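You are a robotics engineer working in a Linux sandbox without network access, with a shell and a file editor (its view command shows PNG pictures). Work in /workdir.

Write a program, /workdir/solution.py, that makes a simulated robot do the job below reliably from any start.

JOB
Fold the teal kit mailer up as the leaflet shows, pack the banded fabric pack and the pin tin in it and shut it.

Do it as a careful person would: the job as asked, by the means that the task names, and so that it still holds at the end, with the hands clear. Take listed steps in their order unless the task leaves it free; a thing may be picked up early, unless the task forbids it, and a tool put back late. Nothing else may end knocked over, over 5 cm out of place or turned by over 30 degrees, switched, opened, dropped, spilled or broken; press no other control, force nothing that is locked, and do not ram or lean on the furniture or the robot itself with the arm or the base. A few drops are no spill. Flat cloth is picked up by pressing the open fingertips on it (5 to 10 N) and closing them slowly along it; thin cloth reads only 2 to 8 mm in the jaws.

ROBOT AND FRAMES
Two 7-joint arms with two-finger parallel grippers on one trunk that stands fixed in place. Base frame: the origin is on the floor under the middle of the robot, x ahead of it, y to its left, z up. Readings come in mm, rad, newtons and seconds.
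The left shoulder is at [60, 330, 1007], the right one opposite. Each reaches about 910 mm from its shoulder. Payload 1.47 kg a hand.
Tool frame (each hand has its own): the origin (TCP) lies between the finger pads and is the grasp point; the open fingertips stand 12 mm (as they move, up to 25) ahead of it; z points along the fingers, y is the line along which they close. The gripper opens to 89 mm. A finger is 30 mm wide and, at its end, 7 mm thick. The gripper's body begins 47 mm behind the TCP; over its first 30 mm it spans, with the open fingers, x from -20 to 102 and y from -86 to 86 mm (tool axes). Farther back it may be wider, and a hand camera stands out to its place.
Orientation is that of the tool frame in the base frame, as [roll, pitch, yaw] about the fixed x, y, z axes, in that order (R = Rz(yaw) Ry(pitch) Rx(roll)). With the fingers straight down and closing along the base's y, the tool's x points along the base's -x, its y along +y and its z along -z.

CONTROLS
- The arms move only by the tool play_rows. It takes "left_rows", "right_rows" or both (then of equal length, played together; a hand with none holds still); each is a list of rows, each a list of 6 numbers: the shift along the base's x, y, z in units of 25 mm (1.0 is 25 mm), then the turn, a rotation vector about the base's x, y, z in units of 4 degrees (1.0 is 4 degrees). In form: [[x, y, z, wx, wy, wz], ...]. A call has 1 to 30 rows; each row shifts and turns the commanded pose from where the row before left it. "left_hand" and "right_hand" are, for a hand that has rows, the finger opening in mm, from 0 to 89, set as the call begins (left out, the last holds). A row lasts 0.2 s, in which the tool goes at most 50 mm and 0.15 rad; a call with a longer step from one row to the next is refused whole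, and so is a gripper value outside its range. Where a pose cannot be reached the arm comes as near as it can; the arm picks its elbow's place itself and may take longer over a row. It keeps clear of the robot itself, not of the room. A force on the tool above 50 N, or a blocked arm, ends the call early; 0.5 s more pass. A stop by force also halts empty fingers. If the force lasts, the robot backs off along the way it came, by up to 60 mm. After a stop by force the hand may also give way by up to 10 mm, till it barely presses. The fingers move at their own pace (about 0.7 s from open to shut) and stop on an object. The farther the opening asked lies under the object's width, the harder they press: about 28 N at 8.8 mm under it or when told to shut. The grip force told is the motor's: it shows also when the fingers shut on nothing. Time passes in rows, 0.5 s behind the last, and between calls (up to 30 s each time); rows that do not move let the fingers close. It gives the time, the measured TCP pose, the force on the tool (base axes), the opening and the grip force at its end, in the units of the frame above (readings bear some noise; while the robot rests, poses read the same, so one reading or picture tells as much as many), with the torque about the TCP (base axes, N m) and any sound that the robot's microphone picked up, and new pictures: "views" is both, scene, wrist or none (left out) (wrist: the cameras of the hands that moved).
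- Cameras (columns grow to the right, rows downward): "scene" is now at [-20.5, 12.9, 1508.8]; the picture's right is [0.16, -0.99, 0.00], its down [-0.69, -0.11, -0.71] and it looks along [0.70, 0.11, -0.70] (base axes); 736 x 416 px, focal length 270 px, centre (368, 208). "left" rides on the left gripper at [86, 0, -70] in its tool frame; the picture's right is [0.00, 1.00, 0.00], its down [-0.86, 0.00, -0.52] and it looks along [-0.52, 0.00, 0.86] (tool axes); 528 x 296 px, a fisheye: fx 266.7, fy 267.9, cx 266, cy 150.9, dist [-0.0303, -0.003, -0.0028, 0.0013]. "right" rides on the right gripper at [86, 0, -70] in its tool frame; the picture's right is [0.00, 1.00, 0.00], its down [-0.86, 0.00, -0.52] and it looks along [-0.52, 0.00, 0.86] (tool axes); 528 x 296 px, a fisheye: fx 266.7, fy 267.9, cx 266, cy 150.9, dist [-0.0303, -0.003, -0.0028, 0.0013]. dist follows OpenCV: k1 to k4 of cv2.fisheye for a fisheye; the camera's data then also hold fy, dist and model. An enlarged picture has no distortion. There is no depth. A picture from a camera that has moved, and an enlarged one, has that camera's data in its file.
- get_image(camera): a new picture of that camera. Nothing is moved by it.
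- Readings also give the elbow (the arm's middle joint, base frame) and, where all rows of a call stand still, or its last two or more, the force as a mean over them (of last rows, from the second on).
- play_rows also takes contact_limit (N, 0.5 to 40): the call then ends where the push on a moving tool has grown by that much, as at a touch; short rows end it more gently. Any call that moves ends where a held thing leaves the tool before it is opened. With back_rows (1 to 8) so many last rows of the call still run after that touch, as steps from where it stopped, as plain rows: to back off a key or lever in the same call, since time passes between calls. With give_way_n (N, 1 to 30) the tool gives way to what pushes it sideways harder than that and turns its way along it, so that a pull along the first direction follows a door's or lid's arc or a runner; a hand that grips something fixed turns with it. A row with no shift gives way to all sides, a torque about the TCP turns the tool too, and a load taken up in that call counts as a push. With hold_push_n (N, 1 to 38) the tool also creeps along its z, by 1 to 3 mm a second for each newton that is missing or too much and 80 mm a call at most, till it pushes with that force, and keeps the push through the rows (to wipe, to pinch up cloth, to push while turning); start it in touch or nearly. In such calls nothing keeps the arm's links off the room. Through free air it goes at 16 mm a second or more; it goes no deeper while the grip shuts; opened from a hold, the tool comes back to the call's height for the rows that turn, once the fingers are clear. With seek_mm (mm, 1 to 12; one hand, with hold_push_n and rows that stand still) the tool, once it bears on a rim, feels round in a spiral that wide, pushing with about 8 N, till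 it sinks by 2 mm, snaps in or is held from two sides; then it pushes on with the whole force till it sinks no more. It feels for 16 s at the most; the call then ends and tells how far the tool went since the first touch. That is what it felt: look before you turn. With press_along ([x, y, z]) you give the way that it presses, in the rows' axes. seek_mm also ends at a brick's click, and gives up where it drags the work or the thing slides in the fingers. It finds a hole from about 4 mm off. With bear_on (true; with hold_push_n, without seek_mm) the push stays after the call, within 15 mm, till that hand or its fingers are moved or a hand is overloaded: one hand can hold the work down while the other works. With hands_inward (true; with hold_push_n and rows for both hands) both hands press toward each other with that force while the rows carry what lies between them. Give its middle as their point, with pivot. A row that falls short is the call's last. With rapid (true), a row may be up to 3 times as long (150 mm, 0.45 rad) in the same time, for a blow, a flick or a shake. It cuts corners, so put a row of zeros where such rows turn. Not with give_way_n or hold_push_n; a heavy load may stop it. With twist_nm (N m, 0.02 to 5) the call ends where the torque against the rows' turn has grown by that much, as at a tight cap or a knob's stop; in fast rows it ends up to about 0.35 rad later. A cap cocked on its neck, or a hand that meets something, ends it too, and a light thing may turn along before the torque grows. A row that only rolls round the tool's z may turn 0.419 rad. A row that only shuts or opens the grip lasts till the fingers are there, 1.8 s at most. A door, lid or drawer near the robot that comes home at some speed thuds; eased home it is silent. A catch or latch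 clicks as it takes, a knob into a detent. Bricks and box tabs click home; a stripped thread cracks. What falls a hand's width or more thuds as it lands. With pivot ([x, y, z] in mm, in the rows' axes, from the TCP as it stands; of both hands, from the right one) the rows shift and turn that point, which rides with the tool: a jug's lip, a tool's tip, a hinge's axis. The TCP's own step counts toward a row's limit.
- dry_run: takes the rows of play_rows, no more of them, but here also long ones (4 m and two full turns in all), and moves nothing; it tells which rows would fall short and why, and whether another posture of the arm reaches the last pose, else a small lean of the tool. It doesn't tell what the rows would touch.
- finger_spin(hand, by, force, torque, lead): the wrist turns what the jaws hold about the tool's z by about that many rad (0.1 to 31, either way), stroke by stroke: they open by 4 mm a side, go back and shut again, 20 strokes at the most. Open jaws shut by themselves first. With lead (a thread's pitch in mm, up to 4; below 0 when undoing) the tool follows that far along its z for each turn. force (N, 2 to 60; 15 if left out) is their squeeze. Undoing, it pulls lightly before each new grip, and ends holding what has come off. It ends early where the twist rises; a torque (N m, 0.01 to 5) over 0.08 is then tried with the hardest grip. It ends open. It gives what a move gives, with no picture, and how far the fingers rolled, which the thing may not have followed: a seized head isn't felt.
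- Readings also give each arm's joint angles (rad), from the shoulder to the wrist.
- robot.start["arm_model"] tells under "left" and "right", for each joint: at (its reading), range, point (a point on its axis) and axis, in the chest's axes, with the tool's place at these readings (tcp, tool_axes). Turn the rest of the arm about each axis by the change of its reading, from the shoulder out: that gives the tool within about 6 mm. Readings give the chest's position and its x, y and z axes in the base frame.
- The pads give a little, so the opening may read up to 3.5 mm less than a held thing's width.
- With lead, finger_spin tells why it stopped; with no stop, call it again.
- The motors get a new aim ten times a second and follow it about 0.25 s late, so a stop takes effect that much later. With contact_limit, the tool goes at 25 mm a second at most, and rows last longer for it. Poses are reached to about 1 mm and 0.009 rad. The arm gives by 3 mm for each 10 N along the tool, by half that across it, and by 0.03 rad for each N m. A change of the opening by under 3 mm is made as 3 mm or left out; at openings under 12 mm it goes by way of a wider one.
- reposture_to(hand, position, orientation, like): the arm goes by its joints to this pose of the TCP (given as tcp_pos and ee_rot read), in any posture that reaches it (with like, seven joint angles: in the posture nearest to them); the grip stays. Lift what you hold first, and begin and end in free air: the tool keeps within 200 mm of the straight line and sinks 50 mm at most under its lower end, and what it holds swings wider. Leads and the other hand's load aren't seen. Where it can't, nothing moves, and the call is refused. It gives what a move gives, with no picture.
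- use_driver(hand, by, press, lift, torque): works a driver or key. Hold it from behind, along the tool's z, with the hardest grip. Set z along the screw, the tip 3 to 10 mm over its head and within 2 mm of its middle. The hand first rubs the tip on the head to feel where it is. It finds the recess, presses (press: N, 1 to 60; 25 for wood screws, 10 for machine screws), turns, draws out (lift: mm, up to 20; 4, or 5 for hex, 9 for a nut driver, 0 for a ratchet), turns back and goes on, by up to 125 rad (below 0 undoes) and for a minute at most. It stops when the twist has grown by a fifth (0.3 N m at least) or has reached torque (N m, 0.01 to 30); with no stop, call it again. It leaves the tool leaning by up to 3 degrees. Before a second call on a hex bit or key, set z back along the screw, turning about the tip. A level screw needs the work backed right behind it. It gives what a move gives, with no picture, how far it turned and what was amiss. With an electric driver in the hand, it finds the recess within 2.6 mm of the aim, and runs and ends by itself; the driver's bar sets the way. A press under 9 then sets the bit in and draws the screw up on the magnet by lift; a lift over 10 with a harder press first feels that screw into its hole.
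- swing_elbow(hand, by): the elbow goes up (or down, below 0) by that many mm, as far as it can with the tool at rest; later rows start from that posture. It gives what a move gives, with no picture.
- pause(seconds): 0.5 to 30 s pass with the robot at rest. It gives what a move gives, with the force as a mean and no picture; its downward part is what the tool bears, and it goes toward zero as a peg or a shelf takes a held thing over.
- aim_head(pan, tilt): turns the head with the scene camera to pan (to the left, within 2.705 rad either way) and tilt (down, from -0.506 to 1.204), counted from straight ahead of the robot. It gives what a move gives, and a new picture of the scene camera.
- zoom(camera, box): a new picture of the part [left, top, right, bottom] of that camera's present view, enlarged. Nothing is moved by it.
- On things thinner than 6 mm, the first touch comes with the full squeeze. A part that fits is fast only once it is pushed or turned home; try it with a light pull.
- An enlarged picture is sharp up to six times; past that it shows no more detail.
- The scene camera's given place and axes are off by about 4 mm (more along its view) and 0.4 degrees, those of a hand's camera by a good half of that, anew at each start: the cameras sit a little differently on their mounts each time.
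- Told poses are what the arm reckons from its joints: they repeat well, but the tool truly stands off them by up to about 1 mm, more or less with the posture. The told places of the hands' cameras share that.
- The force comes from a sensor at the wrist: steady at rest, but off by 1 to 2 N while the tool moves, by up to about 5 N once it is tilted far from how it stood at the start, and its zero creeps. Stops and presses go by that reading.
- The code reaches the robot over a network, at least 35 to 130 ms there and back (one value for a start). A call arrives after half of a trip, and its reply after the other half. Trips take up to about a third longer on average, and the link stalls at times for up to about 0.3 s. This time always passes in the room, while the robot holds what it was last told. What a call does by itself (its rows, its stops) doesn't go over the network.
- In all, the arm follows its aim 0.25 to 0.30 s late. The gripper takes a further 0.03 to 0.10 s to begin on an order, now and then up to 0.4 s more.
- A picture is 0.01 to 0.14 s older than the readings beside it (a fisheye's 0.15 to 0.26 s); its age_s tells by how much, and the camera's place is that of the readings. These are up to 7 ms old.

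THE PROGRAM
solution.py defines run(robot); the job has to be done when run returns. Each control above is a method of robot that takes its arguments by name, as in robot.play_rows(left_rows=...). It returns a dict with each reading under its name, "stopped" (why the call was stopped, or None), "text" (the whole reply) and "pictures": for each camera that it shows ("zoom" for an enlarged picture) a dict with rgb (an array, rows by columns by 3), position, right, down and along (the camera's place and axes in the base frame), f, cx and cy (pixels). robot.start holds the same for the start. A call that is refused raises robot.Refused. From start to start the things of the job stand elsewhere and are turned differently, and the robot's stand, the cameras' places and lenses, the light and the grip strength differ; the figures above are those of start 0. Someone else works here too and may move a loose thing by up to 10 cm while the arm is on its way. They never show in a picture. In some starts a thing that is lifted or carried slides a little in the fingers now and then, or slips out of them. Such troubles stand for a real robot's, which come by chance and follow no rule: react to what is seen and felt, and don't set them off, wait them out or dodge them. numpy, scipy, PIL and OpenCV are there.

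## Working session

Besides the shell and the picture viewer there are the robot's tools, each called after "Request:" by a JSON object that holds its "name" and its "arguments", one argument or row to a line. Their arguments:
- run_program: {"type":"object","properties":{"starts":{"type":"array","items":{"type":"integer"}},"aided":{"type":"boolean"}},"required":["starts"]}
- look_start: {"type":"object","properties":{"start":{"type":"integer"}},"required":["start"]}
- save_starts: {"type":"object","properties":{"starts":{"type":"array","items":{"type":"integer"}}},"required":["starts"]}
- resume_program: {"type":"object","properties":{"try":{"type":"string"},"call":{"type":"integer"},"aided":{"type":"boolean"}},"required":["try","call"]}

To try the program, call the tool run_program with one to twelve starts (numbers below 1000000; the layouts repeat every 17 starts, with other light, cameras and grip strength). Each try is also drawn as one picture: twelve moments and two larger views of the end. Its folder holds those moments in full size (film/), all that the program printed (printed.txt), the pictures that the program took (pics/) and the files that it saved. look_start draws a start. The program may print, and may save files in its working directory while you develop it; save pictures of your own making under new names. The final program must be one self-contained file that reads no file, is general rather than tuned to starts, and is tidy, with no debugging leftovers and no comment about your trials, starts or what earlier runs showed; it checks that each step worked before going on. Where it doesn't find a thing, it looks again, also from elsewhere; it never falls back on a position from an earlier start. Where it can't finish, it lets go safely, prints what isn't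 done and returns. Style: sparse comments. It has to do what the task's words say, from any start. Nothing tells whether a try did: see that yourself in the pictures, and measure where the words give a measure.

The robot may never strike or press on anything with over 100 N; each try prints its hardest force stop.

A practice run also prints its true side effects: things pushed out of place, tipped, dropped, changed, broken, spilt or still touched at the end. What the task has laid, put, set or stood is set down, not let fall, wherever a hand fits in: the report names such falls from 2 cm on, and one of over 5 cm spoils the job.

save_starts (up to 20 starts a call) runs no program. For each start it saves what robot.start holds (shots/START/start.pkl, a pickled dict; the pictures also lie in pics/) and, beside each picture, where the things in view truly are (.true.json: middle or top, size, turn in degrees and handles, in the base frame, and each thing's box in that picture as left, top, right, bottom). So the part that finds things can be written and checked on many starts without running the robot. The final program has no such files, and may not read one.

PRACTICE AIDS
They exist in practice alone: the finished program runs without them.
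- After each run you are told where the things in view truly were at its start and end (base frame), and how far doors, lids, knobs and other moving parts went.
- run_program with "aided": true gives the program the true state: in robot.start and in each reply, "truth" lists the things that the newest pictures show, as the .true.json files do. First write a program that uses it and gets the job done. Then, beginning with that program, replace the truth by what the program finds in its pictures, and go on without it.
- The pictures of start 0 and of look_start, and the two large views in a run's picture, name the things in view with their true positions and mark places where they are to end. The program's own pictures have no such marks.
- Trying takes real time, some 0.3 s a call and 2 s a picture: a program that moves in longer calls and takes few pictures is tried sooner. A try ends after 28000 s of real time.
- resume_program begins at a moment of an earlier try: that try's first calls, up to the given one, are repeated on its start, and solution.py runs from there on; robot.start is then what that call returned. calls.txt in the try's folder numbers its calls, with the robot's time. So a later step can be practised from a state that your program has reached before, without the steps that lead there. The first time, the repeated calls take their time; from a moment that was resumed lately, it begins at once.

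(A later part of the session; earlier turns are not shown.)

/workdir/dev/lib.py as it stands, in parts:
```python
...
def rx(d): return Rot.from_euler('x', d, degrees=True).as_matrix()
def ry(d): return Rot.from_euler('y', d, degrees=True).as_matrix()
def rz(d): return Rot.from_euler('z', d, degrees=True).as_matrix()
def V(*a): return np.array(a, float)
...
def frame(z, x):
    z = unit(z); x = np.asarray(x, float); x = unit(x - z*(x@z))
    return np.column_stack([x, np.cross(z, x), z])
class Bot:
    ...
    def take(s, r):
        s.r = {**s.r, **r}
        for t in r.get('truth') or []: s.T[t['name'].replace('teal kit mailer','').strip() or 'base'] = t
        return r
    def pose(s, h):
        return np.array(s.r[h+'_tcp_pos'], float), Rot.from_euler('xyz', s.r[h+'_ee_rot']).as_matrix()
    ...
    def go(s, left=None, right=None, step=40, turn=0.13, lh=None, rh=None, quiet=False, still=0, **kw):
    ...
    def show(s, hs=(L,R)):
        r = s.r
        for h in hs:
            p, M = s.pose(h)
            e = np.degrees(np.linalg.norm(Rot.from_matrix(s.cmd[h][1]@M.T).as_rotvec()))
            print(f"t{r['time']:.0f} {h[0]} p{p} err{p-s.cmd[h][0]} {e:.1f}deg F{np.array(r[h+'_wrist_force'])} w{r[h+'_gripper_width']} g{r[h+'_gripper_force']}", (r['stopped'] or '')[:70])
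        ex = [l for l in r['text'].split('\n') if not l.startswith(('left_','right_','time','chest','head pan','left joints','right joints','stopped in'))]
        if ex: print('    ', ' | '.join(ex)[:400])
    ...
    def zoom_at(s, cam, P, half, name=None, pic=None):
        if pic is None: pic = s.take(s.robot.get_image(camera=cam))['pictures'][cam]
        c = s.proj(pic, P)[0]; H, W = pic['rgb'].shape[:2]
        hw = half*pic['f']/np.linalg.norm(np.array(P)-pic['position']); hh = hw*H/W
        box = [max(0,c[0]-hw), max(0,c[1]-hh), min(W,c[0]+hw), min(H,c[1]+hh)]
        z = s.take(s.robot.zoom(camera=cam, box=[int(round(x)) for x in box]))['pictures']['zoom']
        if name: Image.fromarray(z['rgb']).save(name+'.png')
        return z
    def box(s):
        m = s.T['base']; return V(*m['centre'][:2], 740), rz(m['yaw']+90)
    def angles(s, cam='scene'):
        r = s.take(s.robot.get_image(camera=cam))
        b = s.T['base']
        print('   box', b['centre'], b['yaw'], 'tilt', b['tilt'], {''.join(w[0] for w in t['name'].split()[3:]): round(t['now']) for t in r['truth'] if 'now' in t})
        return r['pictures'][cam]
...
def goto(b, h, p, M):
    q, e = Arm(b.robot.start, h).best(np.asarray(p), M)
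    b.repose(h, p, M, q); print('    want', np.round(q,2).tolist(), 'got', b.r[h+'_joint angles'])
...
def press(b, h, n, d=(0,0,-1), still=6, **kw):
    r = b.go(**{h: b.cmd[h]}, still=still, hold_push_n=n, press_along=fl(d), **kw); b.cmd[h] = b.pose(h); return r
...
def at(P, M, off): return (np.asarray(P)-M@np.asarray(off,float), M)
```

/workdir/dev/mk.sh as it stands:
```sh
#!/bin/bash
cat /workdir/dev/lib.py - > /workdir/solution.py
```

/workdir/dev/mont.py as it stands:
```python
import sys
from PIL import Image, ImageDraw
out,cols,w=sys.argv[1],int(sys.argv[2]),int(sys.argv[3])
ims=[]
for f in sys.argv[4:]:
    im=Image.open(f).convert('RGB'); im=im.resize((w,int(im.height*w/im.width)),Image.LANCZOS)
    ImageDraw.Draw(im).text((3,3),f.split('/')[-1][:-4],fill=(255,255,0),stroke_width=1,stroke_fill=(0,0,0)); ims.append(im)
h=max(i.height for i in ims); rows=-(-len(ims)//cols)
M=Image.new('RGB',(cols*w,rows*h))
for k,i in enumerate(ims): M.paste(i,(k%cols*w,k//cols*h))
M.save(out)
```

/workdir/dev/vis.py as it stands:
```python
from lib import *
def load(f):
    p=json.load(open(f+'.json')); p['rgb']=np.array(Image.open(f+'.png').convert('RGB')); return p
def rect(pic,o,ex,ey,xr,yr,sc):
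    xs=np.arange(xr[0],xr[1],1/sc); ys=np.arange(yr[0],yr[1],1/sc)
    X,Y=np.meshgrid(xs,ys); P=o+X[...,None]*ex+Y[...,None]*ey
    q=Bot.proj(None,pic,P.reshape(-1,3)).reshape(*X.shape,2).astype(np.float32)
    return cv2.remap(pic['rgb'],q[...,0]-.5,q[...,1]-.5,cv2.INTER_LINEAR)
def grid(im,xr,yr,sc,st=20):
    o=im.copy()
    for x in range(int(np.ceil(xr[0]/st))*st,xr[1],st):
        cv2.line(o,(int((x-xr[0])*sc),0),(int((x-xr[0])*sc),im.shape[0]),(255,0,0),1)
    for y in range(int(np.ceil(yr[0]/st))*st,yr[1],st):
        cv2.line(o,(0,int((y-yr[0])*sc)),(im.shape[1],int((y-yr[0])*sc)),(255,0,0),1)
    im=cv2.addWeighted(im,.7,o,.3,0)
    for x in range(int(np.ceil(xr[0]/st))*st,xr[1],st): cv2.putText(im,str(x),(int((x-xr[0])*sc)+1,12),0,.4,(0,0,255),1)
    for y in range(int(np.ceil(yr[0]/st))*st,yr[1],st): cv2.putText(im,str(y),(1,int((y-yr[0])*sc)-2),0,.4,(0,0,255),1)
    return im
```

```bash
cd /workdir/runs/010_start0; head -8 printed.txt | cut -c1-300; head -9 calls.txt; ls . film
```

```text
t5 l p[594.3 160.2 919.3] err[-0.5  0.3 -0.7] 0.1deg F[-0.3  0.   0.1] w88.7 g0.0 
    want [0.39, 0.29, -0.28, 1.89, 0.73, 0.99, 1.35] got [0.372, 0.29, -0.257, 1.897, 0.723, 0.984, 1.351]
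t8 r p[463.5  25.9 919.5] err[-0.4  0.5 -0.5] 0.1deg F[0.  0.1 0. ] w88.7 g0.2 
    want [0.11, 0.34, 0.69, 1.84, -0.24, 1.06, 0.82] got [0.122, 0.335, 0.672, 1.834, -0.234, 1.054, 0.813]
t10 l p[595.8 140.6 773.2] err[-0.4  0.2  0. ] 0.2deg F[-0.3 -0.3 -0.3] w59.8 g0.0 
t10 r p[463.4  25.5 779.6] err[-0.5  0.1 -0.4] 0.2deg F[-0.2  0.3  0.3] w0.0 g22.8 
t15 l p[595.5 140.6 768.1] err[ 3.8 -0.1  5.2] 0.3deg F[0.  0.7 8.5] w60.9 g1.6 
t17 r p[462.9  26.1 764.4] err[0. 0. 0.] 0.0deg F[-0.4  0.   0.8] w0.0 g22.5 stopped in row 10 (right hand): the force on the tool changed by as mu
1 5.4 s reposture_to
2 8.3 s reposture_to
3 10.4 s play_rows
4 11.9 s play_rows
5 14.8 s play_rows
6 17.4 s play_rows
7 19.1 s play_rows
8 20.3 s play_rows
9 21.5 s play_rows
.:
calls.txt
film
film.png
pics
printed.txt
solution.py

film:
00_0s.png
01_5s.png
02_5s.png
03_12s.png
04_17s.png
05_23s.png
06_23s.png
07_29s.png
08_36s.png
09_41s.png
10_41s.png
11_45s.png
```

```bash
cd /workdir/dev; ./mk.sh <<'EOF'
def run(robot):
    b=Bot(robot)
    print(robot.start['text'][-600:])
    b.show()
    p,DL=b.pose(L)
    for k in range(1,7):
        r=b.go(left=(p+V(-k*.6,0,-k),DL),step=1,still=3)
    print(r['text'][-300:])
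    b.take(robot.pause(seconds=2)); b.show([L])
    b.take(robot.pause(seconds=2)); b.show([L])
    b.go(right=(b.cmd[R][0]+V(0,0,5),b.cmd[R][1])); b.show([L])
    b.go(right=(b.cmd[R][0]+V(0,0,-40),b.cmd[R][1]),contact_limit=2,step=2); b.show([L])
EOF
```

```text
(no output)
```

Request:
{"name": "resume_program", "arguments": {
  "try": "runs/010_start0",
  "call": 4,
  "aided": true
}}

```text
start 0: the program ran to its end; ended at 31 s after 10 calls; force stops 0; side effects: kit box is still touched; picture: runs/011_start0/film.png
truly, at the start (base frame, mm): teal kit mailer middle [599.0, 100.0, 741.0], turned -86.0 degrees; banded fabric pack middle [642.0, 407.0, 749.0], turned -108.0 degrees; teal kit mailer inside top [603.0, 100.0, 743.0], turned -86.0 degrees; pin tin middle [687.0, -251.0, 749.0], turned -109.0 degrees; teal kit mailer left front ear middle [505.0, 204.0, 741.0], turned to -0.0 degrees (shut 90.0, open 0.0); teal kit mailer left inner wall middle [586.0, 289.0, 741.0], turned to 0.0 degrees (shut 90.0, open 0.0); teal kit mailer left wall top middle [589.0, 255.0, 741.0], turned to 0.0 degrees (shut 90.0, open 0.0); teal kit mailer left outer wall middle [591.0, 220.0, 741.0], turned to -0.0 degrees (shut 90.0, open 0.0); teal kit mailer front wall middle [511.0, 94.0, 741.0], turned to 0.0 degrees (shut 90.0, open 0.0); teal kit mailer left back ear middle [678.0, 216.0, 741.0], turned to 0.0 degrees (shut 90.0, open 0.0); teal kit mailer back wall middle [687.0, 106.0, 741.0], turned to -0.0 degrees (shut 90.0, open 0.0); teal kit mailer right front ear middle [520.0, -15.0, 741.0], turned to -0.0 degrees (shut 90.0, open 0.0); teal kit mailer left lid wing middle [767.0, 212.0, 741.0], turned to 0.0 degrees (shut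 90.0, open 0.0); teal kit mailer right outer wall middle [607.0, -20.0, 741.0], turned to -0.0 degrees (shut 90.0, open 0.0)
truly, at the end (base frame, mm): teal kit mailer middle [599.0, 100.0, 741.0], turned -86.0 degrees; banded fabric pack middle [642.0, 407.0, 749.0], turned -108.0 degrees; teal kit mailer inside top [603.0, 100.0, 743.0], turned -86.0 degrees; pin tin middle [687.0, -251.0, 749.0], turned -109.0 degrees; teal kit mailer right front ear middle [520.0, -15.0, 742.0], turned to 0.0 degrees (shut 90.0, open 0.0); teal kit mailer left outer wall middle [591.0, 220.0, 742.0], turned to 0.0 degrees (shut 90.0, open 0.0); teal kit mailer front wall middle [511.0, 94.0, 742.0], turned to 0.0 degrees (shut 90.0, open 0.0); teal kit mailer back wall middle [687.0, 106.0, 741.0], turned to -0.0 degrees (shut 90.0, open 0.0); teal kit mailer left front ear middle [505.0, 204.0, 742.0], turned to 0.0 degrees (shut 90.0, open 0.0); teal kit mailer left back ear middle [678.0, 216.0, 742.0], turned to 0.0 degrees (shut 90.0, open 0.0); teal kit mailer left wall top middle [589.0, 255.0, 742.0], turned to -0.0 degrees (shut 90.0, open 0.0); teal kit mailer left inner wall middle [586.0, 289.0, 742.0], turned to -0.0 degrees (shut 90.0, open 0.0); teal kit mailer right outer wall middle [607.0, -20.0, 742.0], turned to 0.0 degrees (shut 90.0, open 0.0); teal kit mailer right wall top middle [609.0, -54.0, 742.0], turned to -0.0 degrees (shut 90.0, open 0.0); teal kit mailer right back ear middle [693.0, -4.0, 741.0], turned to -0.0 degrees (shut 90.0, open 0.0); teal kit mailer lid middle [773.0, 112.0, 742.0], turned to 0.0 degrees (shut 90.0, open 0.0)
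truly, parts that move: teal kit mailer left front ear turns from 90 (shut) to 0 (open) degrees: -0 at the start, -0 to -0 on the way, 0 at the end; teal kit mailer left inner wall turns from 90 (shut) to 0 (open) degrees: 0 at the start, 0 to 0 on the way, -0 at the end; teal kit mailer left wall top turns from 90 (shut) to 0 (open) degrees: 0 at the start, 0 to 0 on the way, -0 at the end; teal kit mailer left outer wall turns from 90 (shut) to 0 (open) degrees: -0 at the start, -0 to -0 on the way, 0 at the end; teal kit mailer front wall turns from 90 (shut) to 0 (open) degrees: 0 at the start, 0 to 0 on the way, 0 at the end; teal kit mailer left back ear turns from 90 (shut) to 0 (open) degrees: 0 at the start, 0 to 0 on the way, 0 at the end; teal kit mailer back wall turns from 90 (shut) to 0 (open) degrees: -0 at the start, -0 to -0 on the way, -0 at the end; teal kit mailer right front ear turns from 90 (shut) to 0 (open) degrees: -0 at the start, -0 to -0 on the way, 0 at the end
002, 0.068]
right_wrist_force: [-0.2, 0.3, 0.2]
right_wrist_torque: [-0.03, -0.03, -0.01]
right_gripper_width: 0.0
right_gripper_force: 23.1
right_joint angles: [0.223, 0.56, 0.538, 1.95, -0.415, 0.74, 0.935]
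right_elbow: [243.0, -261.1, 1230.9]
left joints allow a turn about the tool's z of: [5.411, -1.92]
chest position: [0.0, -0.1, 1007.1]
chest axes: [[1.0, 0.0, 0.0], [0.0, 1.0, 0.0], [0.0, 0.0, 1.0]]
head pan, tilt: [0.157, 0.777]
stopped in row 4 (left hand): the force on the tool changed by as much as was asked; the commanded pose now lies on the row's line, as far along as the tool got
t12 l p[595.6 140.8 768.6] err[0. 0. 0.] 0.0deg F[-0.3  0.   0.4] w59.8 g0.3 stopped in row 4 (left hand): the force on the tool changed by as much
t12 r p[463.3  25.8 779.7] err[0. 0. 0.] 0.0deg F[-0.2  0.3  0.2] w0.0 g23.1 stopped in row 4 (left hand): the force on the tool changed by as much
t14 l p[595.7 140.7 768.4] err[ 0.7 -0.1  0.8] 0.0deg F[-0.2 -0.3  2.2] w59.8 g0.4 
t15 l p[595.3 140.7 768.4] err[ 0.9 -0.1  1.8] 0.2deg F[ 0.8 -0.5  3.5] w59.8 g0.6 
t17 l p[595.3 140.7 768.3] err[ 1.5 -0.1  2.7] 0.2deg F[-0.3 -0.2  5.5] w59.8 g1.3 
t18 l p[595.1 140.6 768.1] err[ 1.9 -0.2  3.5] 0.3deg F[ 0.3 -0.3  6.7] w60.5 g1.6 
t20 l p[595.3 140.7 768.4] err[ 2.7 -0.1  4.8] 0.3deg F[-0.5  0.1  8.5] w60.5 g2.0 
t22 l p[595.  140.6 768.3] err[ 3.  -0.2  5.7] 0.4deg F[ 1.2 -0.1  7.8] w60.9 g2.3 
oint angles: [0.223, 0.56, 0.538, 1.95, -0.415, 0.74, 0.935]
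right_elbow: [243.0, -261.1, 1230.9]
left joints allow a turn about the tool's z of: [5.411, -2.094]
chest position: [-0.1, -0.1, 1007.1]
chest axes: [[1.0, 0.0, 0.0001], [0.0, 1.0, 0.0], [-0.0001, 0.0, 1.0]]
head pan, tilt: [0.157, 0.777]
t24 l p[595.  140.6 768.3] err[ 3.  -0.2  5.7] 0.4deg F[ 1.  -0.2  7.8] w60.9 g2.5 
t27 l p[595.  140.6 768.3] err[ 3.  -0.2  5.7] 0.4deg F[ 1.1 -0.1  7.9] w60.9 g2.3 
t28 r p[463.3  25.5 784.9] err[ 0.  -0.3  0.2] 0.0deg F[-0.2 -0.3 -0.3] w0.0 g22.9 
t28 l p[594.9 140.6 768.3] err[ 2.9 -0.2  5.7] 0.4deg F[ 1.  -0.2  7.7] w60.9 g2.4 
t31 r p[463.1  25.4 764.1] err[0. 0. 0.] 0.0deg F[-0.1 -0.2  0.3] w0.0 g23.1 stopped in row 12 (right hand): the force on the tool changed by as mu
t31 l p[595.  140.9 768.9] err[3.  0.1 6.3] 0.4deg F[ 0.4 -0.3  2.1] w59.8 g0.0 stopped in row 12 (right hand): the force on the tool changed by as mu
```

```bash
cd /workdir/dev; ./mk.sh <<'EOF'
def run(robot):
    b=Bot(robot)
    c,B=b.box()
    W=lambda u,v,z: c+B@V(u,v,z)
    p,DL=b.pose(L); DR=B@frame(V(0,0,-1),V(1,0,0))
    b.go(left=(p+V(-7,0,0),DL),step=1,still=8,hold_push_n=22,press_along=[0,0,-1],bear_on=True)
    b.go(right=(W(-140,-65,15),DR), contact_limit=2, step=2)
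    p=b.pose(R)[0]+V(0,0,0.2)
    for k in range(4,14):
        b.go(right=(p+B@V(k,0,0),DR),step=1,still=2)
        if b.r['right_wrist_force'][0]<-3.5: break
    b.show()
    p=b.cmd[R][0]
    for k in range(1,9):
        z=1.5*k
        b.go(right=(p+B@V(63-np.sqrt(63**2-z*z)+0.15*k,0,z),DR),step=.5,still=2)
        if k%4==0: b.angles('right')
    b.show()
EOF
```

```text
(no output)
```

Request:
{"name": "resume_program", "arguments": {
  "try": "runs/010_start0",
  "call": 4,
  "aided": true
}}

```text
start 0: the program ran to its end; ended at 39 s after 16 calls; force stops 0; side effects: kit box is still touched; picture: runs/012_start0/film.png
truly, at the start (base frame, mm): teal kit mailer middle [599.0, 100.0, 741.0], turned -86.0 degrees; banded fabric pack middle [642.0, 407.0, 749.0], turned -108.0 degrees; teal kit mailer inside top [603.0, 100.0, 743.0], turned -86.0 degrees; pin tin middle [687.0, -251.0, 749.0], turned -109.0 degrees; teal kit mailer left front ear middle [505.0, 204.0, 741.0], turned to -0.0 degrees (shut 90.0, open 0.0); teal kit mailer left inner wall middle [586.0, 289.0, 741.0], turned to 0.0 degrees (shut 90.0, open 0.0); teal kit mailer left wall top middle [589.0, 255.0, 741.0], turned to 0.0 degrees (shut 90.0, open 0.0); teal kit mailer left outer wall middle [591.0, 220.0, 741.0], turned to -0.0 degrees (shut 90.0, open 0.0); teal kit mailer front wall middle [511.0, 94.0, 741.0], turned to 0.0 degrees (shut 90.0, open 0.0); teal kit mailer left back ear middle [678.0, 216.0, 741.0], turned to 0.0 degrees (shut 90.0, open 0.0); teal kit mailer back wall middle [687.0, 106.0, 741.0], turned to -0.0 degrees (shut 90.0, open 0.0); teal kit mailer right front ear middle [520.0, -15.0, 741.0], turned to -0.0 degrees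 (shut 90.0, open 0.0); teal kit mailer left lid wing middle [767.0, 212.0, 741.0], turned to 0.0 degrees (shut 90.0, open 0.0); teal kit mailer right outer wall middle [607.0, -20.0, 741.0], turned to -0.0 degrees (shut 90.0, open 0.0)
truly, at the end (base frame, mm): teal kit mailer middle [599.0, 100.0, 741.0], turned -86.0 degrees; banded fabric pack middle [642.0, 407.0, 749.0], turned -108.0 degrees; teal kit mailer inside top [603.0, 100.0, 743.0], turned -86.0 degrees; pin tin middle [687.0, -251.0, 749.0], turned -109.0 degrees; teal kit mailer right front ear middle [520.0, -16.0, 742.0], turned to 0.0 degrees (shut 90.0, open 0.0); teal kit mailer left outer wall middle [591.0, 220.0, 741.0], turned to 0.0 degrees (shut 90.0, open 0.0); teal kit mailer front wall middle [512.0, 94.0, 742.0], turned to 0.4 degrees (shut 90.0, open 0.0); teal kit mailer back wall middle [687.0, 106.0, 741.0], turned to 0.0 degrees (shut 90.0, open 0.0); teal kit mailer left front ear middle [505.0, 204.0, 742.0], turned to 0.0 degrees (shut 90.0, open 0.0); teal kit mailer left back ear middle [678.0, 216.0, 742.0], turned to 0.0 degrees (shut 90.0, open 0.0); teal kit mailer left wall top middle [589.0, 255.0, 742.0], turned to -0.0 degrees (shut 90.0, open 0.0); teal kit mailer right outer wall middle [608.0, -20.0, 741.0], turned to 0.0 degrees (shut 90.0, open 0.0); teal kit mailer left inner wall middle [586.0, 289.0, 742.0], turned to -0.0 degrees (shut 90.0, open 0.0); teal kit mailer right wall top middle [610.0, -54.0, 742.0], turned to -0.0 degrees (shut 90.0, open 0.0); teal kit mailer right back ear middle [693.0, -4.0, 742.0], turned to -0.0 degrees (shut 90.0, open 0.0); teal kit mailer lid middle [773.0, 112.0, 742.0], turned to -0.0 degrees (shut 90.0, open 0.0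)
truly, parts that move: teal kit mailer left front ear turns from 90 (shut) to 0 (open) degrees: -0 at the start, -0 to -0 on the way, 0 at the end; teal kit mailer left inner wall turns from 90 (shut) to 0 (open) degrees: 0 at the start, 0 to 0 on the way, -0 at the end; teal kit mailer left wall top turns from 90 (shut) to 0 (open) degrees: 0 at the start, 0 to 0 on the way, -0 at the end; teal kit mailer left outer wall turns from 90 (shut) to 0 (open) degrees: -0 at the start, -0 to -0 on the way, 0 at the end; teal kit mailer front wall turns from 90 (shut) to 0 (open) degrees: 0 at the start, 0 to 5.7 on the way, 0.4 at the end; teal kit mailer left back ear turns from 90 (shut) to 0 (open) degrees: 0 at the start, 0 to 0 on the way, 0 at the end; teal kit mailer back wall turns from 90 (shut) to 0 (open) degrees: -0 at the start, -0 to -0 on the way, 0 at the end; teal kit mailer right front ear turns from 90 (shut) to 0 (open) degrees: -0 at the start, -0 to -0 on the way, 0 at the end
t16 l p[594.8 140.2 767.5] err[ 6.2 -0.6 -1.1] 0.8deg F[-1.9  1.  22.1] w62.9 g8.0 
t18 r p[462.5  25.5 764.2] err[0. 0. 0.] 0.0deg F[-0.2  0.   0.1] w0.0 g22.8 stopped in row 10 (right hand): the force on the tool changed by as mu
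t20 r p[466.7  26.1 764.6] err[0.2 0.3 0.2] 0.2deg F[-0.5  0.  -0.1] w0.0 g22.5 
t22 r p[467.9  26.4 764.5] err[0.4 0.6 0.1] 0.2deg F[-0.2  0.  -0.1] w0.0 g22.9 
t23 r p[468.4  26.7 764.3] err[-0.1  0.8 -0.1] 0.0deg F[-2.6 -0.3  1.1] w0.0 g22.3 
t24 r p[468.6  26.5 764.2] err[-0.9  0.5 -0.2] 0.1deg F[-4.3 -0.9  1. ] w0.0 g22.0 
t24 l p[594.8 140.1 767.5] err[ 6.2 -0.7 -1.1] 0.8deg F[-1.8  1.1 21.8] w62.9 g7.8 
t24 r p[468.6  26.5 764.2] err[-0.9  0.5 -0.2] 0.1deg F[-4.3 -0.9  1. ] w0.0 g22.0 
t26 r p[468.6  26.4 764.5] err[-1.1  0.4 -1.4] 0.2deg F[-3.4 -0.3 -0.4] w0.0 g22.2 
t28 r p[468.4  26.7 765.8] err[-1.5  0.7 -1.6] 0.2deg F[-3.1 -0.2 -0.9] w0.0 g21.9 
t30 r p[468.6  26.7 767.6] err[-1.5  0.7 -1.3] 0.2deg F[-3.1 -0.2 -1.1] w0.0 g22.3 
t31 r p[468.8  26.5 769.1] err[-1.6  0.4 -1.3] 0.3deg F[-4.2 -0.8 -1.3] w0.0 g22.1 
   box [599.0, 100.0, 741.0] -86.0 tilt 0 {'rfe': 0, 'fw': 4, 'low': 0, 'bw': 0, 'lfe': 0, 'lbe': 0, 'lwt': 0, 'row': 0, 'liw': 0, 'rwt': 0, 'rbe': 0, 'l': 0}
t33 r p[469.3  26.3 770.7] err[-1.4  0.2 -1.2] 0.3deg F[-3.9 -0.5 -1.3] w0.0 g21.8 
t35 r p[472.5  26.7 774.3] err[1.5 0.6 0.9] 0.2deg F[-0.1 -0.1 -0.3] w0.0 g22.4 
t37 r p[472.6  26.9 775.2] err[1.2 0.8 0.3] 0.2deg F[0.  0.1 0.1] w0.0 g22.2 
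t39 r p[473.1  26.1 776.8] err[ 1.3 -0.1  0.4] 0.2deg F[-0.2  0.1 -0.2] w0.0 g22.6 
   box [599.0, 100.0, 741.0] -86.0 tilt 0 {'rfe': 0, 'low': 0, 'fw': 0, 'bw': 0, 'lfe': 0, 'lbe': 0, 'lwt': 0, 'row': 0, 'liw': 0, 'rwt': 0, 'rbe': 0, 'l': 0}
t39 l p[595.  140.1 767.5] err[ 6.4 -0.7 -1.1] 0.9deg F[-1.3  0.8 21.7] w62.9 g7.9 
t39 r p[473.1  26.1 776.8] err[ 1.3 -0.1  0.4] 0.2deg F[-0.2  0.1 -0.2] w0.0 g22.6 
     taken
```

```bash
cd /workdir/dev; cat ../runs/012_start0/calls.txt | head -12
./mk.sh <<'EOF'
def run(robot):
    b=Bot(robot); b.angles('right')
    c,B=b.box()
    p,DR=b.pose(R); b.cmd[R]=(p+V(0.9,0,0.2),DR); p=b.cmd[R][0]
    def arc(a0,a1,n): return [(p+B@V(63*(1-np.cos(t))+0.5,0,63*np.sin(t)),DR) for t in np.radians(np.linspace(a0,a1,n+1)[1:])]
    b.go(right=arc(0,30,8),still=2); b.angles('right')
    b.go(right=arc(30,50,4),still=2); b.angles('right')
    b.go(right=(b.cmd[R][0]+B@V(-40,0,-20),DR),step=5,still=2); b.angles('right')
    b.take(robot.pause(seconds=5)); b.angles('right')
EOF
```

```text
1 5.4 s reposture_to
2 8.3 s reposture_to
3 10.4 s play_rows
4 11.9 s play_rows
5 15.6 s play_rows
6 18.3 s play_rows
7 20.3 s play_rows
8 21.5 s play_rows
9 22.8 s play_rows
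10 24.0 s play_rows
11 25.9 s play_rows
12 27.7 s play_rows
```

Request:
{"name": "resume_program", "arguments": {
  "try": "runs/012_start0",
  "call": 10,
  "aided": true
}}

```text
start 0: the program ran to its end; ended at 38 s after 9 calls; force stops 0; side effects: kit box is still touched; picture: runs/013_start0/film.png
truly, at the start (base frame, mm): teal kit mailer middle [599.0, 100.0, 741.0], turned -86.0 degrees; banded fabric pack middle [642.0, 407.0, 749.0], turned -108.0 degrees; teal kit mailer inside top [603.0, 100.0, 743.0], turned -86.0 degrees; pin tin middle [687.0, -251.0, 749.0], turned -109.0 degrees; teal kit mailer left front ear middle [505.0, 204.0, 741.0], turned to -0.0 degrees (shut 90.0, open 0.0); teal kit mailer left inner wall middle [586.0, 289.0, 741.0], turned to 0.0 degrees (shut 90.0, open 0.0); teal kit mailer left wall top middle [589.0, 255.0, 741.0], turned to 0.0 degrees (shut 90.0, open 0.0); teal kit mailer left outer wall middle [591.0, 220.0, 741.0], turned to -0.0 degrees (shut 90.0, open 0.0); teal kit mailer front wall middle [511.0, 94.0, 741.0], turned to 0.0 degrees (shut 90.0, open 0.0); teal kit mailer left back ear middle [678.0, 216.0, 741.0], turned to 0.0 degrees (shut 90.0, open 0.0); teal kit mailer back wall middle [687.0, 106.0, 741.0], turned to -0.0 degrees (shut 90.0, open 0.0); teal kit mailer right front ear middle [520.0, -15.0, 741.0], turned to -0.0 degrees (shut 90.0, open 0.0); teal kit mailer left lid wing middle [767.0, 212.0, 741.0], turned to 0.0 degrees (shut 90.0, open 0.0); teal kit mailer right outer wall middle [607.0, -20.0, 741.0], turned to -0.0 degrees (shut 90.0, open 0.0)
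truly, at the end (base frame, mm): teal kit mailer middle [599.0, 100.0, 741.0], turned -86.0 degrees; banded fabric pack middle [642.0, 407.0, 749.0], turned -108.0 degrees; teal kit mailer inside top [603.0, 100.0, 743.0], turned -86.0 degrees; pin tin middle [687.0, -251.0, 749.0], turned -109.0 degrees; teal kit mailer left outer wall middle [591.0, 220.0, 741.0], turned to 0.0 degrees (shut 90.0, open 0.0); teal kit mailer right front ear middle [520.0, -15.0, 742.0], turned to 0.0 degrees (shut 90.0, open 0.0); teal kit mailer front wall middle [512.0, 94.0, 742.0], turned to 0.4 degrees (shut 90.0, open 0.0); teal kit mailer back wall middle [687.0, 106.0, 741.0], turned to 0.0 degrees (shut 90.0, open 0.0); teal kit mailer left front ear middle [505.0, 204.0, 742.0], turned to 0.0 degrees (shut 90.0, open 0.0); teal kit mailer left back ear middle [678.0, 216.0, 741.0], turned to 0.0 degrees (shut 90.0, open 0.0); teal kit mailer left wall top middle [589.0, 255.0, 742.0], turned to -0.0 degrees (shut 90.0, open 0.0); teal kit mailer left inner wall middle [586.0, 289.0, 742.0], turned to -0.0 degrees (shut 90.0, open 0.0); teal kit mailer right outer wall middle [607.0, -20.0, 741.0], turned to 0.0 degrees (shut 90.0, open 0.0); teal kit mailer right back ear middle [693.0, -4.0, 742.0], turned to -0.0 degrees (shut 90.0, open 0.0); teal kit mailer right wall top middle [609.0, -54.0, 742.0], turned to -0.0 degrees (shut 90.0, open 0.0); teal kit mailer lid middle [773.0, 112.0, 742.0], turned to -0.0 degrees (shut 90.0, open 0.0)
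truly, parts that move: teal kit mailer left front ear turns from 90 (shut) to 0 (open) degrees: -0 at the start, -0 to -0 on the way, 0 at the end; teal kit mailer left inner wall turns from 90 (shut) to 0 (open) degrees: 0 at the start, 0 to 0 on the way, -0 at the end; teal kit mailer left wall top turns from 90 (shut) to 0 (open) degrees: 0 at the start, 0 to 0 on the way, -0 at the end; teal kit mailer left outer wall turns from 90 (shut) to 0 (open) degrees: -0 at the start, -0 to -0 on the way, 0 at the end; teal kit mailer front wall turns from 90 (shut) to 0 (open) degrees: 0 at the start, 0 to 0.4 on the way, 0.4 at the end; teal kit mailer left back ear turns from 90 (shut) to 0 (open) degrees: 0 at the start, 0 to 0 on the way, 0 at the end; teal kit mailer back wall turns from 90 (shut) to 0 (open) degrees: -0 at the start, -0 to -0 on the way, 0 at the end; teal kit mailer right front ear turns from 90 (shut) to 0 (open) degrees: -0 at the start, -0 to -0 on the way, 0 at the end
   box [599.0, 100.0, 741.0] -86.0 tilt 0 {'rfe': 0, 'fw': 0, 'low': 0, 'bw': 0, 'lfe': 0, 'lbe': 0, 'lwt': 0, 'row': 0, 'liw': 0, 'rwt': 0, 'rbe': 0, 'l': 0}
t27 r p[478.9  26.9 795.8] err[ 0.7 -0.4 -0.1] 0.3deg F[-0.3  0.1  0. ] w0.0 g23.0 
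   box [599.0, 100.0, 741.0] -86.0 tilt 0 {'rfe': 0, 'low': 0, 'fw': 0, 'bw': 0, 'lfe': 0, 'lbe': 0, 'lwt': 0, 'row': 0, 'liw': 0, 'rwt': 0, 'rbe': 0, 'l': 0}
t29 r p[492.3  27.7 812.6] err[ 0.1 -0.6 -0.1] 0.3deg F[-0.3 -0.1  0.1] w0.0 g22.8 
   box [599.0, 100.0, 741.0] -86.0 tilt 0 {'low': 0, 'rfe': 0, 'fw': 0, 'bw': 0, 'lfe': 0, 'lbe': 0, 'lwt': 0, 'row': 0, 'liw': 0, 'rwt': 0, 'rbe': 0, 'riw': 0}
t32 r p[453.3  25.  792.6] err[ 1.  -0.5 -0.1] 0.3deg F[-0.2  0.   0. ] w0.0 g22.9 
   box [599.0, 100.0, 741.0] -86.0 tilt 0 {'low': 0, 'rfe': 0, 'fw': 0, 'bw': 0, 'lfe': 0, 'lbe': 0, 'lwt': 0, 'liw': 0, 'row': 0, 'rbe': 0, 'rwt': 0, 'l': 0}
   box [599.0, 100.0, 741.0] -86.0 tilt 0 {'low': 0, 'rfe': 0, 'fw': 0, 'bw': 0, 'lfe': 0, 'lbe': 0, 'lwt': 0, 'liw': 0, 'row': 0, 'rbe': 0, 'rwt': 0, 'l': 0}
```

```bash
cd /workdir/dev; cat > /tmp/a.py <<'EOF'
import sys,pickle; sys.path.insert(0,'/workdir/dev')
from vis import *
ims=[]
xr=(-800,800); yr=(-1200,-250); sc=.3
for s in (0,1,2,4,6,7,8,10,13,14,15,16):
    st=pickle.load(open(f'/workdir/shots/{s}/start.pkl','rb'))
    im=grid(rect(st['pictures']['scene'],V(0,0,740),V(0,-1,0),V(-1,0,0),xr,yr,sc),xr,yr,sc,200)
    cv2.putText(im,str(s),(400,270),0,.8,(255,255,0),2); ims.append(im)
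Image.fromarray(np.vstack([np.hstack(ims[i:i+3]) for i in (0,3,6,9)])).save('/tmp/m.png')
EOF
python3 /tmp/a.py
```

```text
(no output)
```

View /tmp/m.png

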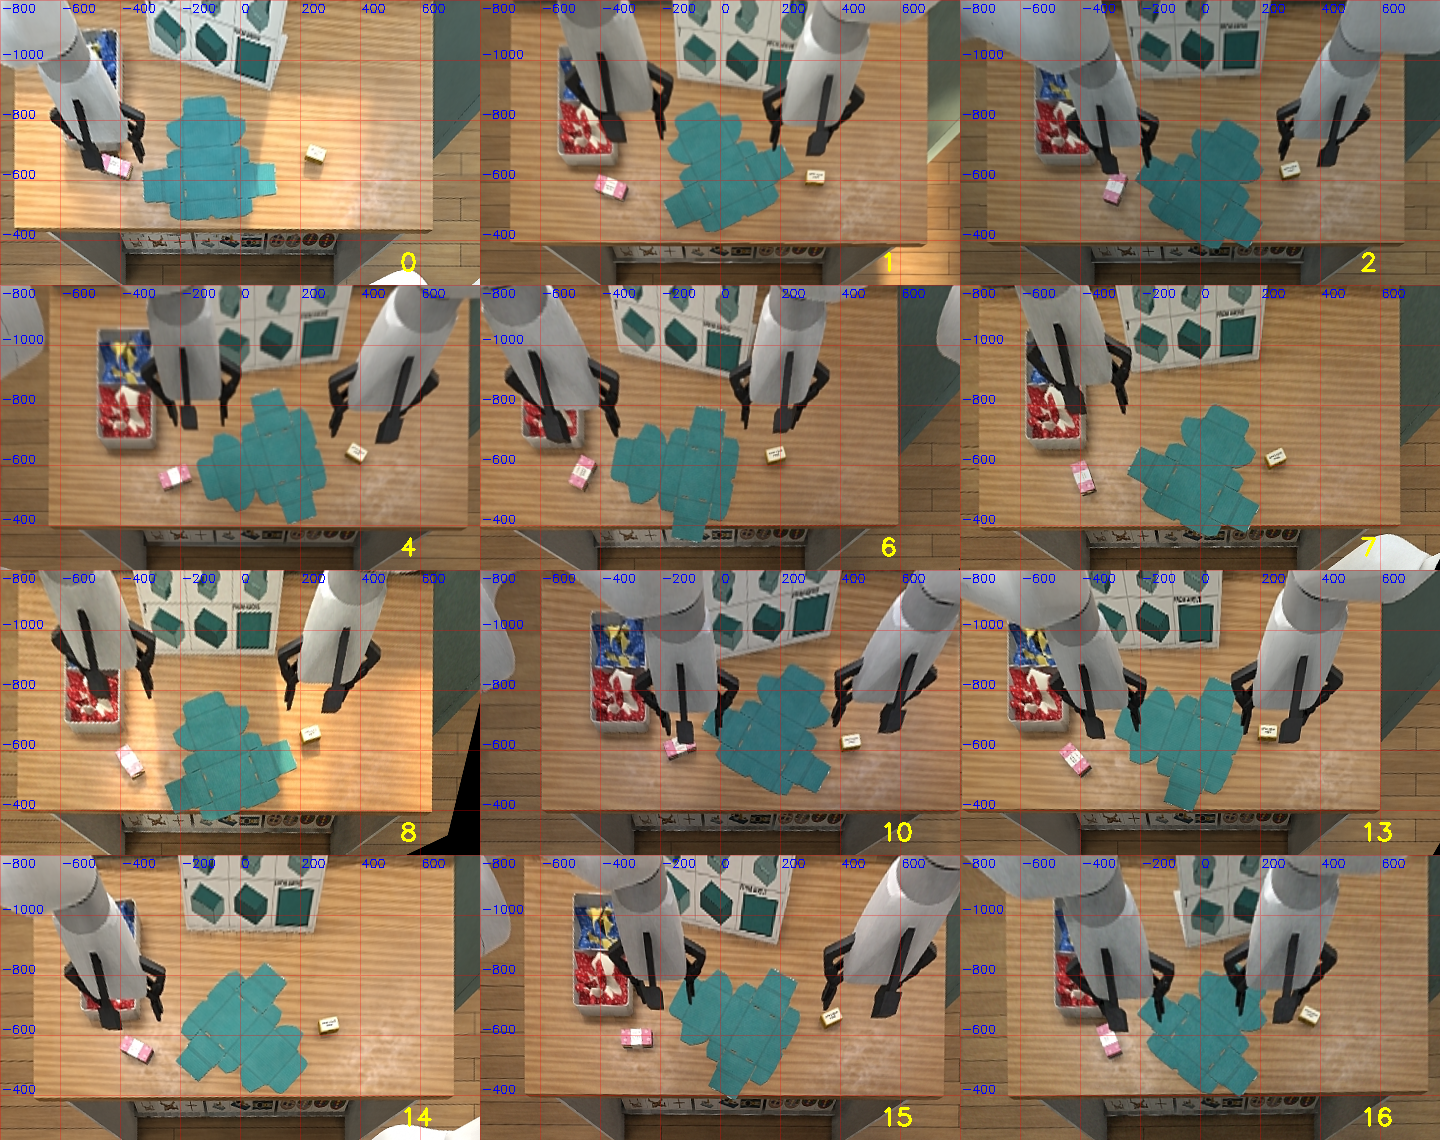

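```bash
cd /workdir/dev; ./mk.sh <<'EOF'
def run(robot):
    b=Bot(robot)
    c,B=b.box()
    W=lambda u,v,z: c+B@V(u,v,z)
    D=frame(V(0,0,-1),V(1,0,0))
    b.goto(L,W(0,0,180),B@D)
    b.go(left=(W(0,0,25),B@D),quiet=True)
    b.go(left=(W(0,0,5),B@D), contact_limit=3, step=2,quiet=True)
    b.press(L,10)
    b.go(left=(V(508,0,b.pose(L)[0][2]),D),step=8,still=2,hold_push_n=10); b.cmd[L]=b.pose(L)
    b.go(left=(b.cmd[L][0]+V(0,0,60),D),quiet=True)
    b.angles('left'); c,B=b.box()
    DL=B@rx(-25)@D
    b.go(left=at(W(30,45,15),DL,V(0,0,25)),lh=0,quiet=True)
    b.go(left=at(W(30,45,-8),DL,V(0,0,25)), contact_limit=3, step=2,quiet=True)
    b.go(left=(b.pose(L)[0]+V(-3,0,0),DL),step=1,still=8,hold_push_n=10,press_along=[0,0,-1],bear_on=True)
    DR=B@rz(30)@ry(-45)@frame(V(0,0,-1),V(0,-1,0))@rz(0)
    DR=B@ry(-45)@frame(V(0,0,-1),V(0,-1,0))
    off=V(0,4.5,25)
    if (DR@off)[0]<(DR@V(0,0,25))[0]: off[1]*=-1
    def P(a,r=50,g=0):
        t=np.radians(a); return at(W(-56.5-r*np.cos(t)-(1.5+g)*np.sin(t),-45,1.5+r*np.sin(t)-(1.5+g)*np.cos(t)),DR,off)
    b.goto(R,P(-25,80)[0]+V(0,0,120),DR)
    b.go(right=[P(-25,80),P(-25)],rh=0)
    a=-25
    for top in (20,45,70,90,110,130):
        while a<top:
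            a2=min(top,a+15 if a>=0 else 5)
            b.go(right=[P(x) for x in np.linspace(a,a2,4)[1:]],still=3,quiet=True); a=a2
            t=np.radians(a); F=B.T@np.array(b.r['right_wrist_force'])
            print(a,F,'Fn',round(-F[0]*np.sin(t)-F[2]*np.cos(t),2))
        b.angles('right')
        back=max(-25,top-70)
        b.go(right=[P(x) for x in np.linspace(a,back,9)[1:]],still=3,quiet=True); b.angles('right')
        b.go(right=[P(x) for x in np.linspace(back,a,9)[1:]],quiet=True)
    b.go(right=[P(x) for x in np.linspace(a,45,9)[1:]],still=3)
    b.angles('right'); b.take(robot.pause(seconds=20)); b.angles('right')
EOF
```

```text
(no output)
```

Request:
{"name": "run_program", "arguments": {
  "starts": [0],
  "aided": true
}}

```text
start 0: the program ran to its end; ended at 104 s after 52 calls; force stops 0; side effects: kit box is still touched; picture: runs/014_start0/film.png
truly, at the start (base frame, mm): teal kit mailer middle [599.0, 100.0, 741.0], turned -86.0 degrees; banded fabric pack middle [642.0, 407.0, 749.0], turned -108.0 degrees; teal kit mailer inside top [603.0, 100.0, 743.0], turned -86.0 degrees; pin tin middle [687.0, -251.0, 749.0], turned -109.0 degrees; teal kit mailer left front ear middle [505.0, 204.0, 741.0], turned to -0.0 degrees (shut 90.0, open 0.0); teal kit mailer left inner wall middle [586.0, 289.0, 741.0], turned to 0.0 degrees (shut 90.0, open 0.0); teal kit mailer left wall top middle [589.0, 255.0, 741.0], turned to 0.0 degrees (shut 90.0, open 0.0); teal kit mailer left outer wall middle [591.0, 220.0, 741.0], turned to -0.0 degrees (shut 90.0, open 0.0); teal kit mailer front wall middle [511.0, 94.0, 741.0], turned to 0.0 degrees (shut 90.0, open 0.0); teal kit mailer left back ear middle [678.0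, 216.0, 741.0], turned to 0.0 degrees (shut 90.0, open 0.0); teal kit mailer back wall middle [687.0, 106.0, 741.0], turned to -0.0 degrees (shut 90.0, open 0.0); teal kit mailer right front ear middle [520.0, -15.0, 741.0], turned to -0.0 degrees (shut 90.0, open 0.0); teal kit mailer left lid wing middle [767.0, 212.0, 741.0], turned to 0.0 degrees (shut 90.0, open 0.0); teal kit mailer right outer wall middle [607.0, -20.0, 741.0], turned to -0.0 degrees (shut 90.0, open 0.0)
truly, at the end (base frame, mm): teal kit mailer middle [543.0, 38.0, 741.0], turned -78.0 degrees; banded fabric pack middle [642.0, 407.0, 749.0], turned -108.0 degrees; teal kit mailer inside top [547.0, 39.0, 743.0], turned -78.0 degrees; pin tin middle [687.0, -251.0, 749.0], turned -109.0 degrees; teal kit mailer front wall middle [475.0, 24.0, 770.0], turned to 65.3 degrees (shut 90.0, open 0.0); teal kit mailer left outer wall middle [519.0, 155.0, 742.0], turned to 0.2 degrees (shut 90.0, open 0.0); teal kit mailer left back ear middle [606.0, 163.0, 742.0], turned to 0.2 degrees (shut 90.0, open 0.0); teal kit mailer back wall middle [630.0, 56.0, 741.0], turned to 0.0 degrees (shut 90.0, open 0.0); teal kit mailer right front ear middle [498.0, -84.0, 769.0], turned to 0.2 degrees (shut 90.0, open 0.0); teal kit mailer left wall top middle [512.0, 190.0, 742.0], turned to -0.0 degrees (shut 90.0, open 0.0); teal kit mailer left front ear middle [453.0, 132.0, 769.0], turned to 0.0 degrees (shut 90.0, open 0.0); teal kit mailer left inner wall middle [505.0, 223.0, 742.0], turned to -0.0 degrees (shut 90.0, open 0.0); teal kit mailer right outer wall middle [567.0, -80.0, 742.0], turned to 0.0 degrees (shut 90.0, open 0.0); teal kit mailer left lid wing middle [694.0, 171.0, 742.0],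 turned to 0.2 degrees (shut 90.0, open 0.0); teal kit mailer lid middle [714.0, 73.0, 742.0], turned to -0.0 degrees (shut 90.0, open 0.0); teal kit mailer right back ear middle [650.0, -52.0, 742.0], turned to 0.2 degrees (shut 90.0, open 0.0)
truly, parts that move: teal kit mailer left front ear turns from 90 (shut) to 0 (open) degrees: -0 at the start, -0 to -0 on the way, 0 at the end; teal kit mailer left inner wall turns from 90 (shut) to 0 (open) degrees: 0 at the start, 0 to 0 on the way, -0 at the end; teal kit mailer left wall top turns from 90 (shut) to 0 (open) degrees: 0 at the start, 0 to 0 on the way, -0 at the end; teal kit mailer left outer wall turns from 90 (shut) to 0 (open) degrees: -0 at the start, -0 to 0.5 on the way, 0.2 at the end; teal kit mailer front wall turns from 90 (shut) to 0 (open) degrees: 0 at the start, 0 to 118.5 on the way, 65.3 at the end; teal kit mailer left back ear turns from 90 (shut) to 0 (open) degrees: 0 at the start, 0 to 0.2 on the way, 0.2 at the end; teal kit mailer back wall turns from 90 (shut) to 0 (open) degrees: -0 at the start, -0 to 4.4 on the way, 0 at the end; teal kit mailer right front ear turns from 90 (shut) to 0 (open) degrees: -0 at the start, -0 to 0.3 on the way, 0.2 at the end
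, 'lwt': 0, 'lfe': 0, 'liw': 0, 'row': 0, 'llw': 0, 'l': 0, 'rwt': 0}
   box [539.0, 39.0, 741.0] -81.0 tilt 0 {'fw': 7, 'low': 0, 'rfe': 0, 'lbe': 0, 'bw': 0, 'lwt': 0, 'lfe': 0, 'liw': 0, 'row': 0, 'llw': 0, 'l': 0, 'rwt': 0}
35 [-1.3 -0.8 -2.5] Fn 2.8
45 [-1.1 -0.9 -2.8] Fn 2.77
   box [540.0, 38.0, 746.0] -81.0 tilt 4 {'fw': 40, 'low': 0, 'rfe': 0, 'lbe': 0, 'bw': 4, 'lwt': 0, 'lfe': 0, 'liw': 0, 'row': 0, 'llw': 0, 'l': 0, 'rwt': 0}
   box [539.0, 38.0, 741.0] -81.0 tilt 0 {'fw': 18, 'low': 0, 'rfe': 0, 'lbe': 0, 'bw': 0, 'lwt': 0, 'lfe': 0, 'liw': 0, 'row': 0, 'llw': 0, 'l': 0, 'rwt': 0}
60 [-1.5 -1.4 -2.2] Fn 2.39
70 [-1.1 -0.9 -2.3] Fn 1.83
   box [541.0, 38.0, 743.0] -80.0 tilt 2 {'fw': 65, 'low': 0, 'rfe': 0, 'lbe': 0, 'bw': 2, 'lwt': 0, 'lfe': 0, 'liw': 0, 'row': 0, 'llw': 0, 'l': 0, 'rwt': 0}
   box [542.0, 39.0, 741.0] -79.0 tilt 0 {'fw': 7, 'low': 0, 'lbe': 0, 'bw': 0, 'rfe': 0, 'lwt': 0, 'lfe': 0, 'liw': 0, 'llw': 0, 'l': 0, 'row': 0, 'rbe': 0}
85 [-2.5 -0.9  0.3] Fn 2.49
90 [-2.6  0.2  1.2] Fn 2.59
   box [543.0, 38.0, 741.0] -79.0 tilt 0 {'fw': 80, 'low': 0, 'lbe': 0, 'bw': 0, 'rfe': 0, 'lfe': 0, 'lwt': 0, 'liw': 0, 'row': 0, 'llw': 0, 'l': 0, 'rwt': 0}
   box [543.0, 38.0, 741.0] -79.0 tilt 0 {'fw': 41, 'low': 0, 'lbe': 0, 'bw': 0, 'rfe': 0, 'lwt': 0, 'lfe': 0, 'liw': 0, 'llw': 0, 'l': 0, 'row': 0, 'rbe': 0}
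105 [-1.9  0.1  2. ] Fn 2.35
110 [-2.2  0.8  0.7] Fn 2.33
   box [543.0, 38.0, 741.0] -78.0 tilt 0 {'fw': 98, 'low': 0, 'rfe': 0, 'lbe': 0, 'bw': 0, 'lfe': 0, 'lwt': 0, 'row': 0, 'liw': 0, 'rwt': 0, 'llw': 0, 'l': 0}
   box [543.0, 38.0, 741.0] -78.0 tilt 0 {'fw': 52, 'low': 0, 'lbe': 0, 'bw': 0, 'rfe': 0, 'lwt': 0, 'lfe': 0, 'liw': 0, 'llw': 0, 'row': 0, 'l': 0, 'rbe': 0}
125 [-1.5 -0.   3. ] Fn 2.96
130 [-1.4  0.2  2.8] Fn 2.86
   box [543.0, 38.0, 741.0] -78.0 tilt 0 {'fw': 118, 'low': 0, 'rfe': 0, 'lfe': 0, 'lbe': 0, 'bw': 0, 'lwt': 0, 'row': 0, 'liw': 0, 'rwt': 0, 'llw': 0, 'l': 0}
   box [543.0, 38.0, 741.0] -78.0 tilt 0 {'fw': 64, 'low': 0, 'lbe': 0, 'bw': 0, 'rfe': 0, 'lwt': 0, 'lfe': 0, 'liw': 0, 'row': 0, 'llw': 0, 'l': 0, 'rwt': 0}
t83 r p[428.3 -19.1 790.5] err[-0.3 -0.6  0.2] 0.2deg F[0.9 0.1 0.4] w0.0 g22.2 
   box [543.0, 38.0, 741.0] -78.0 tilt 0 {'fw': 65, 'low': 0, 'lbe': 0, 'bw': 0, 'rfe': 0, 'lwt': 0, 'lfe': 0, 'liw': 0, 'row': 0, 'llw': 0, 'l': 0, 'rbe': 0}
   box [543.0, 38.0, 741.0] -78.0 tilt 0 {'fw': 65, 'low': 0, 'lbe': 0, 'bw': 0, 'rfe': 0, 'lwt': 0, 'lfe': 0, 'liw': 0, 'row': 0, 'llw': 0, 'l': 0, 'rbe': 0}
```

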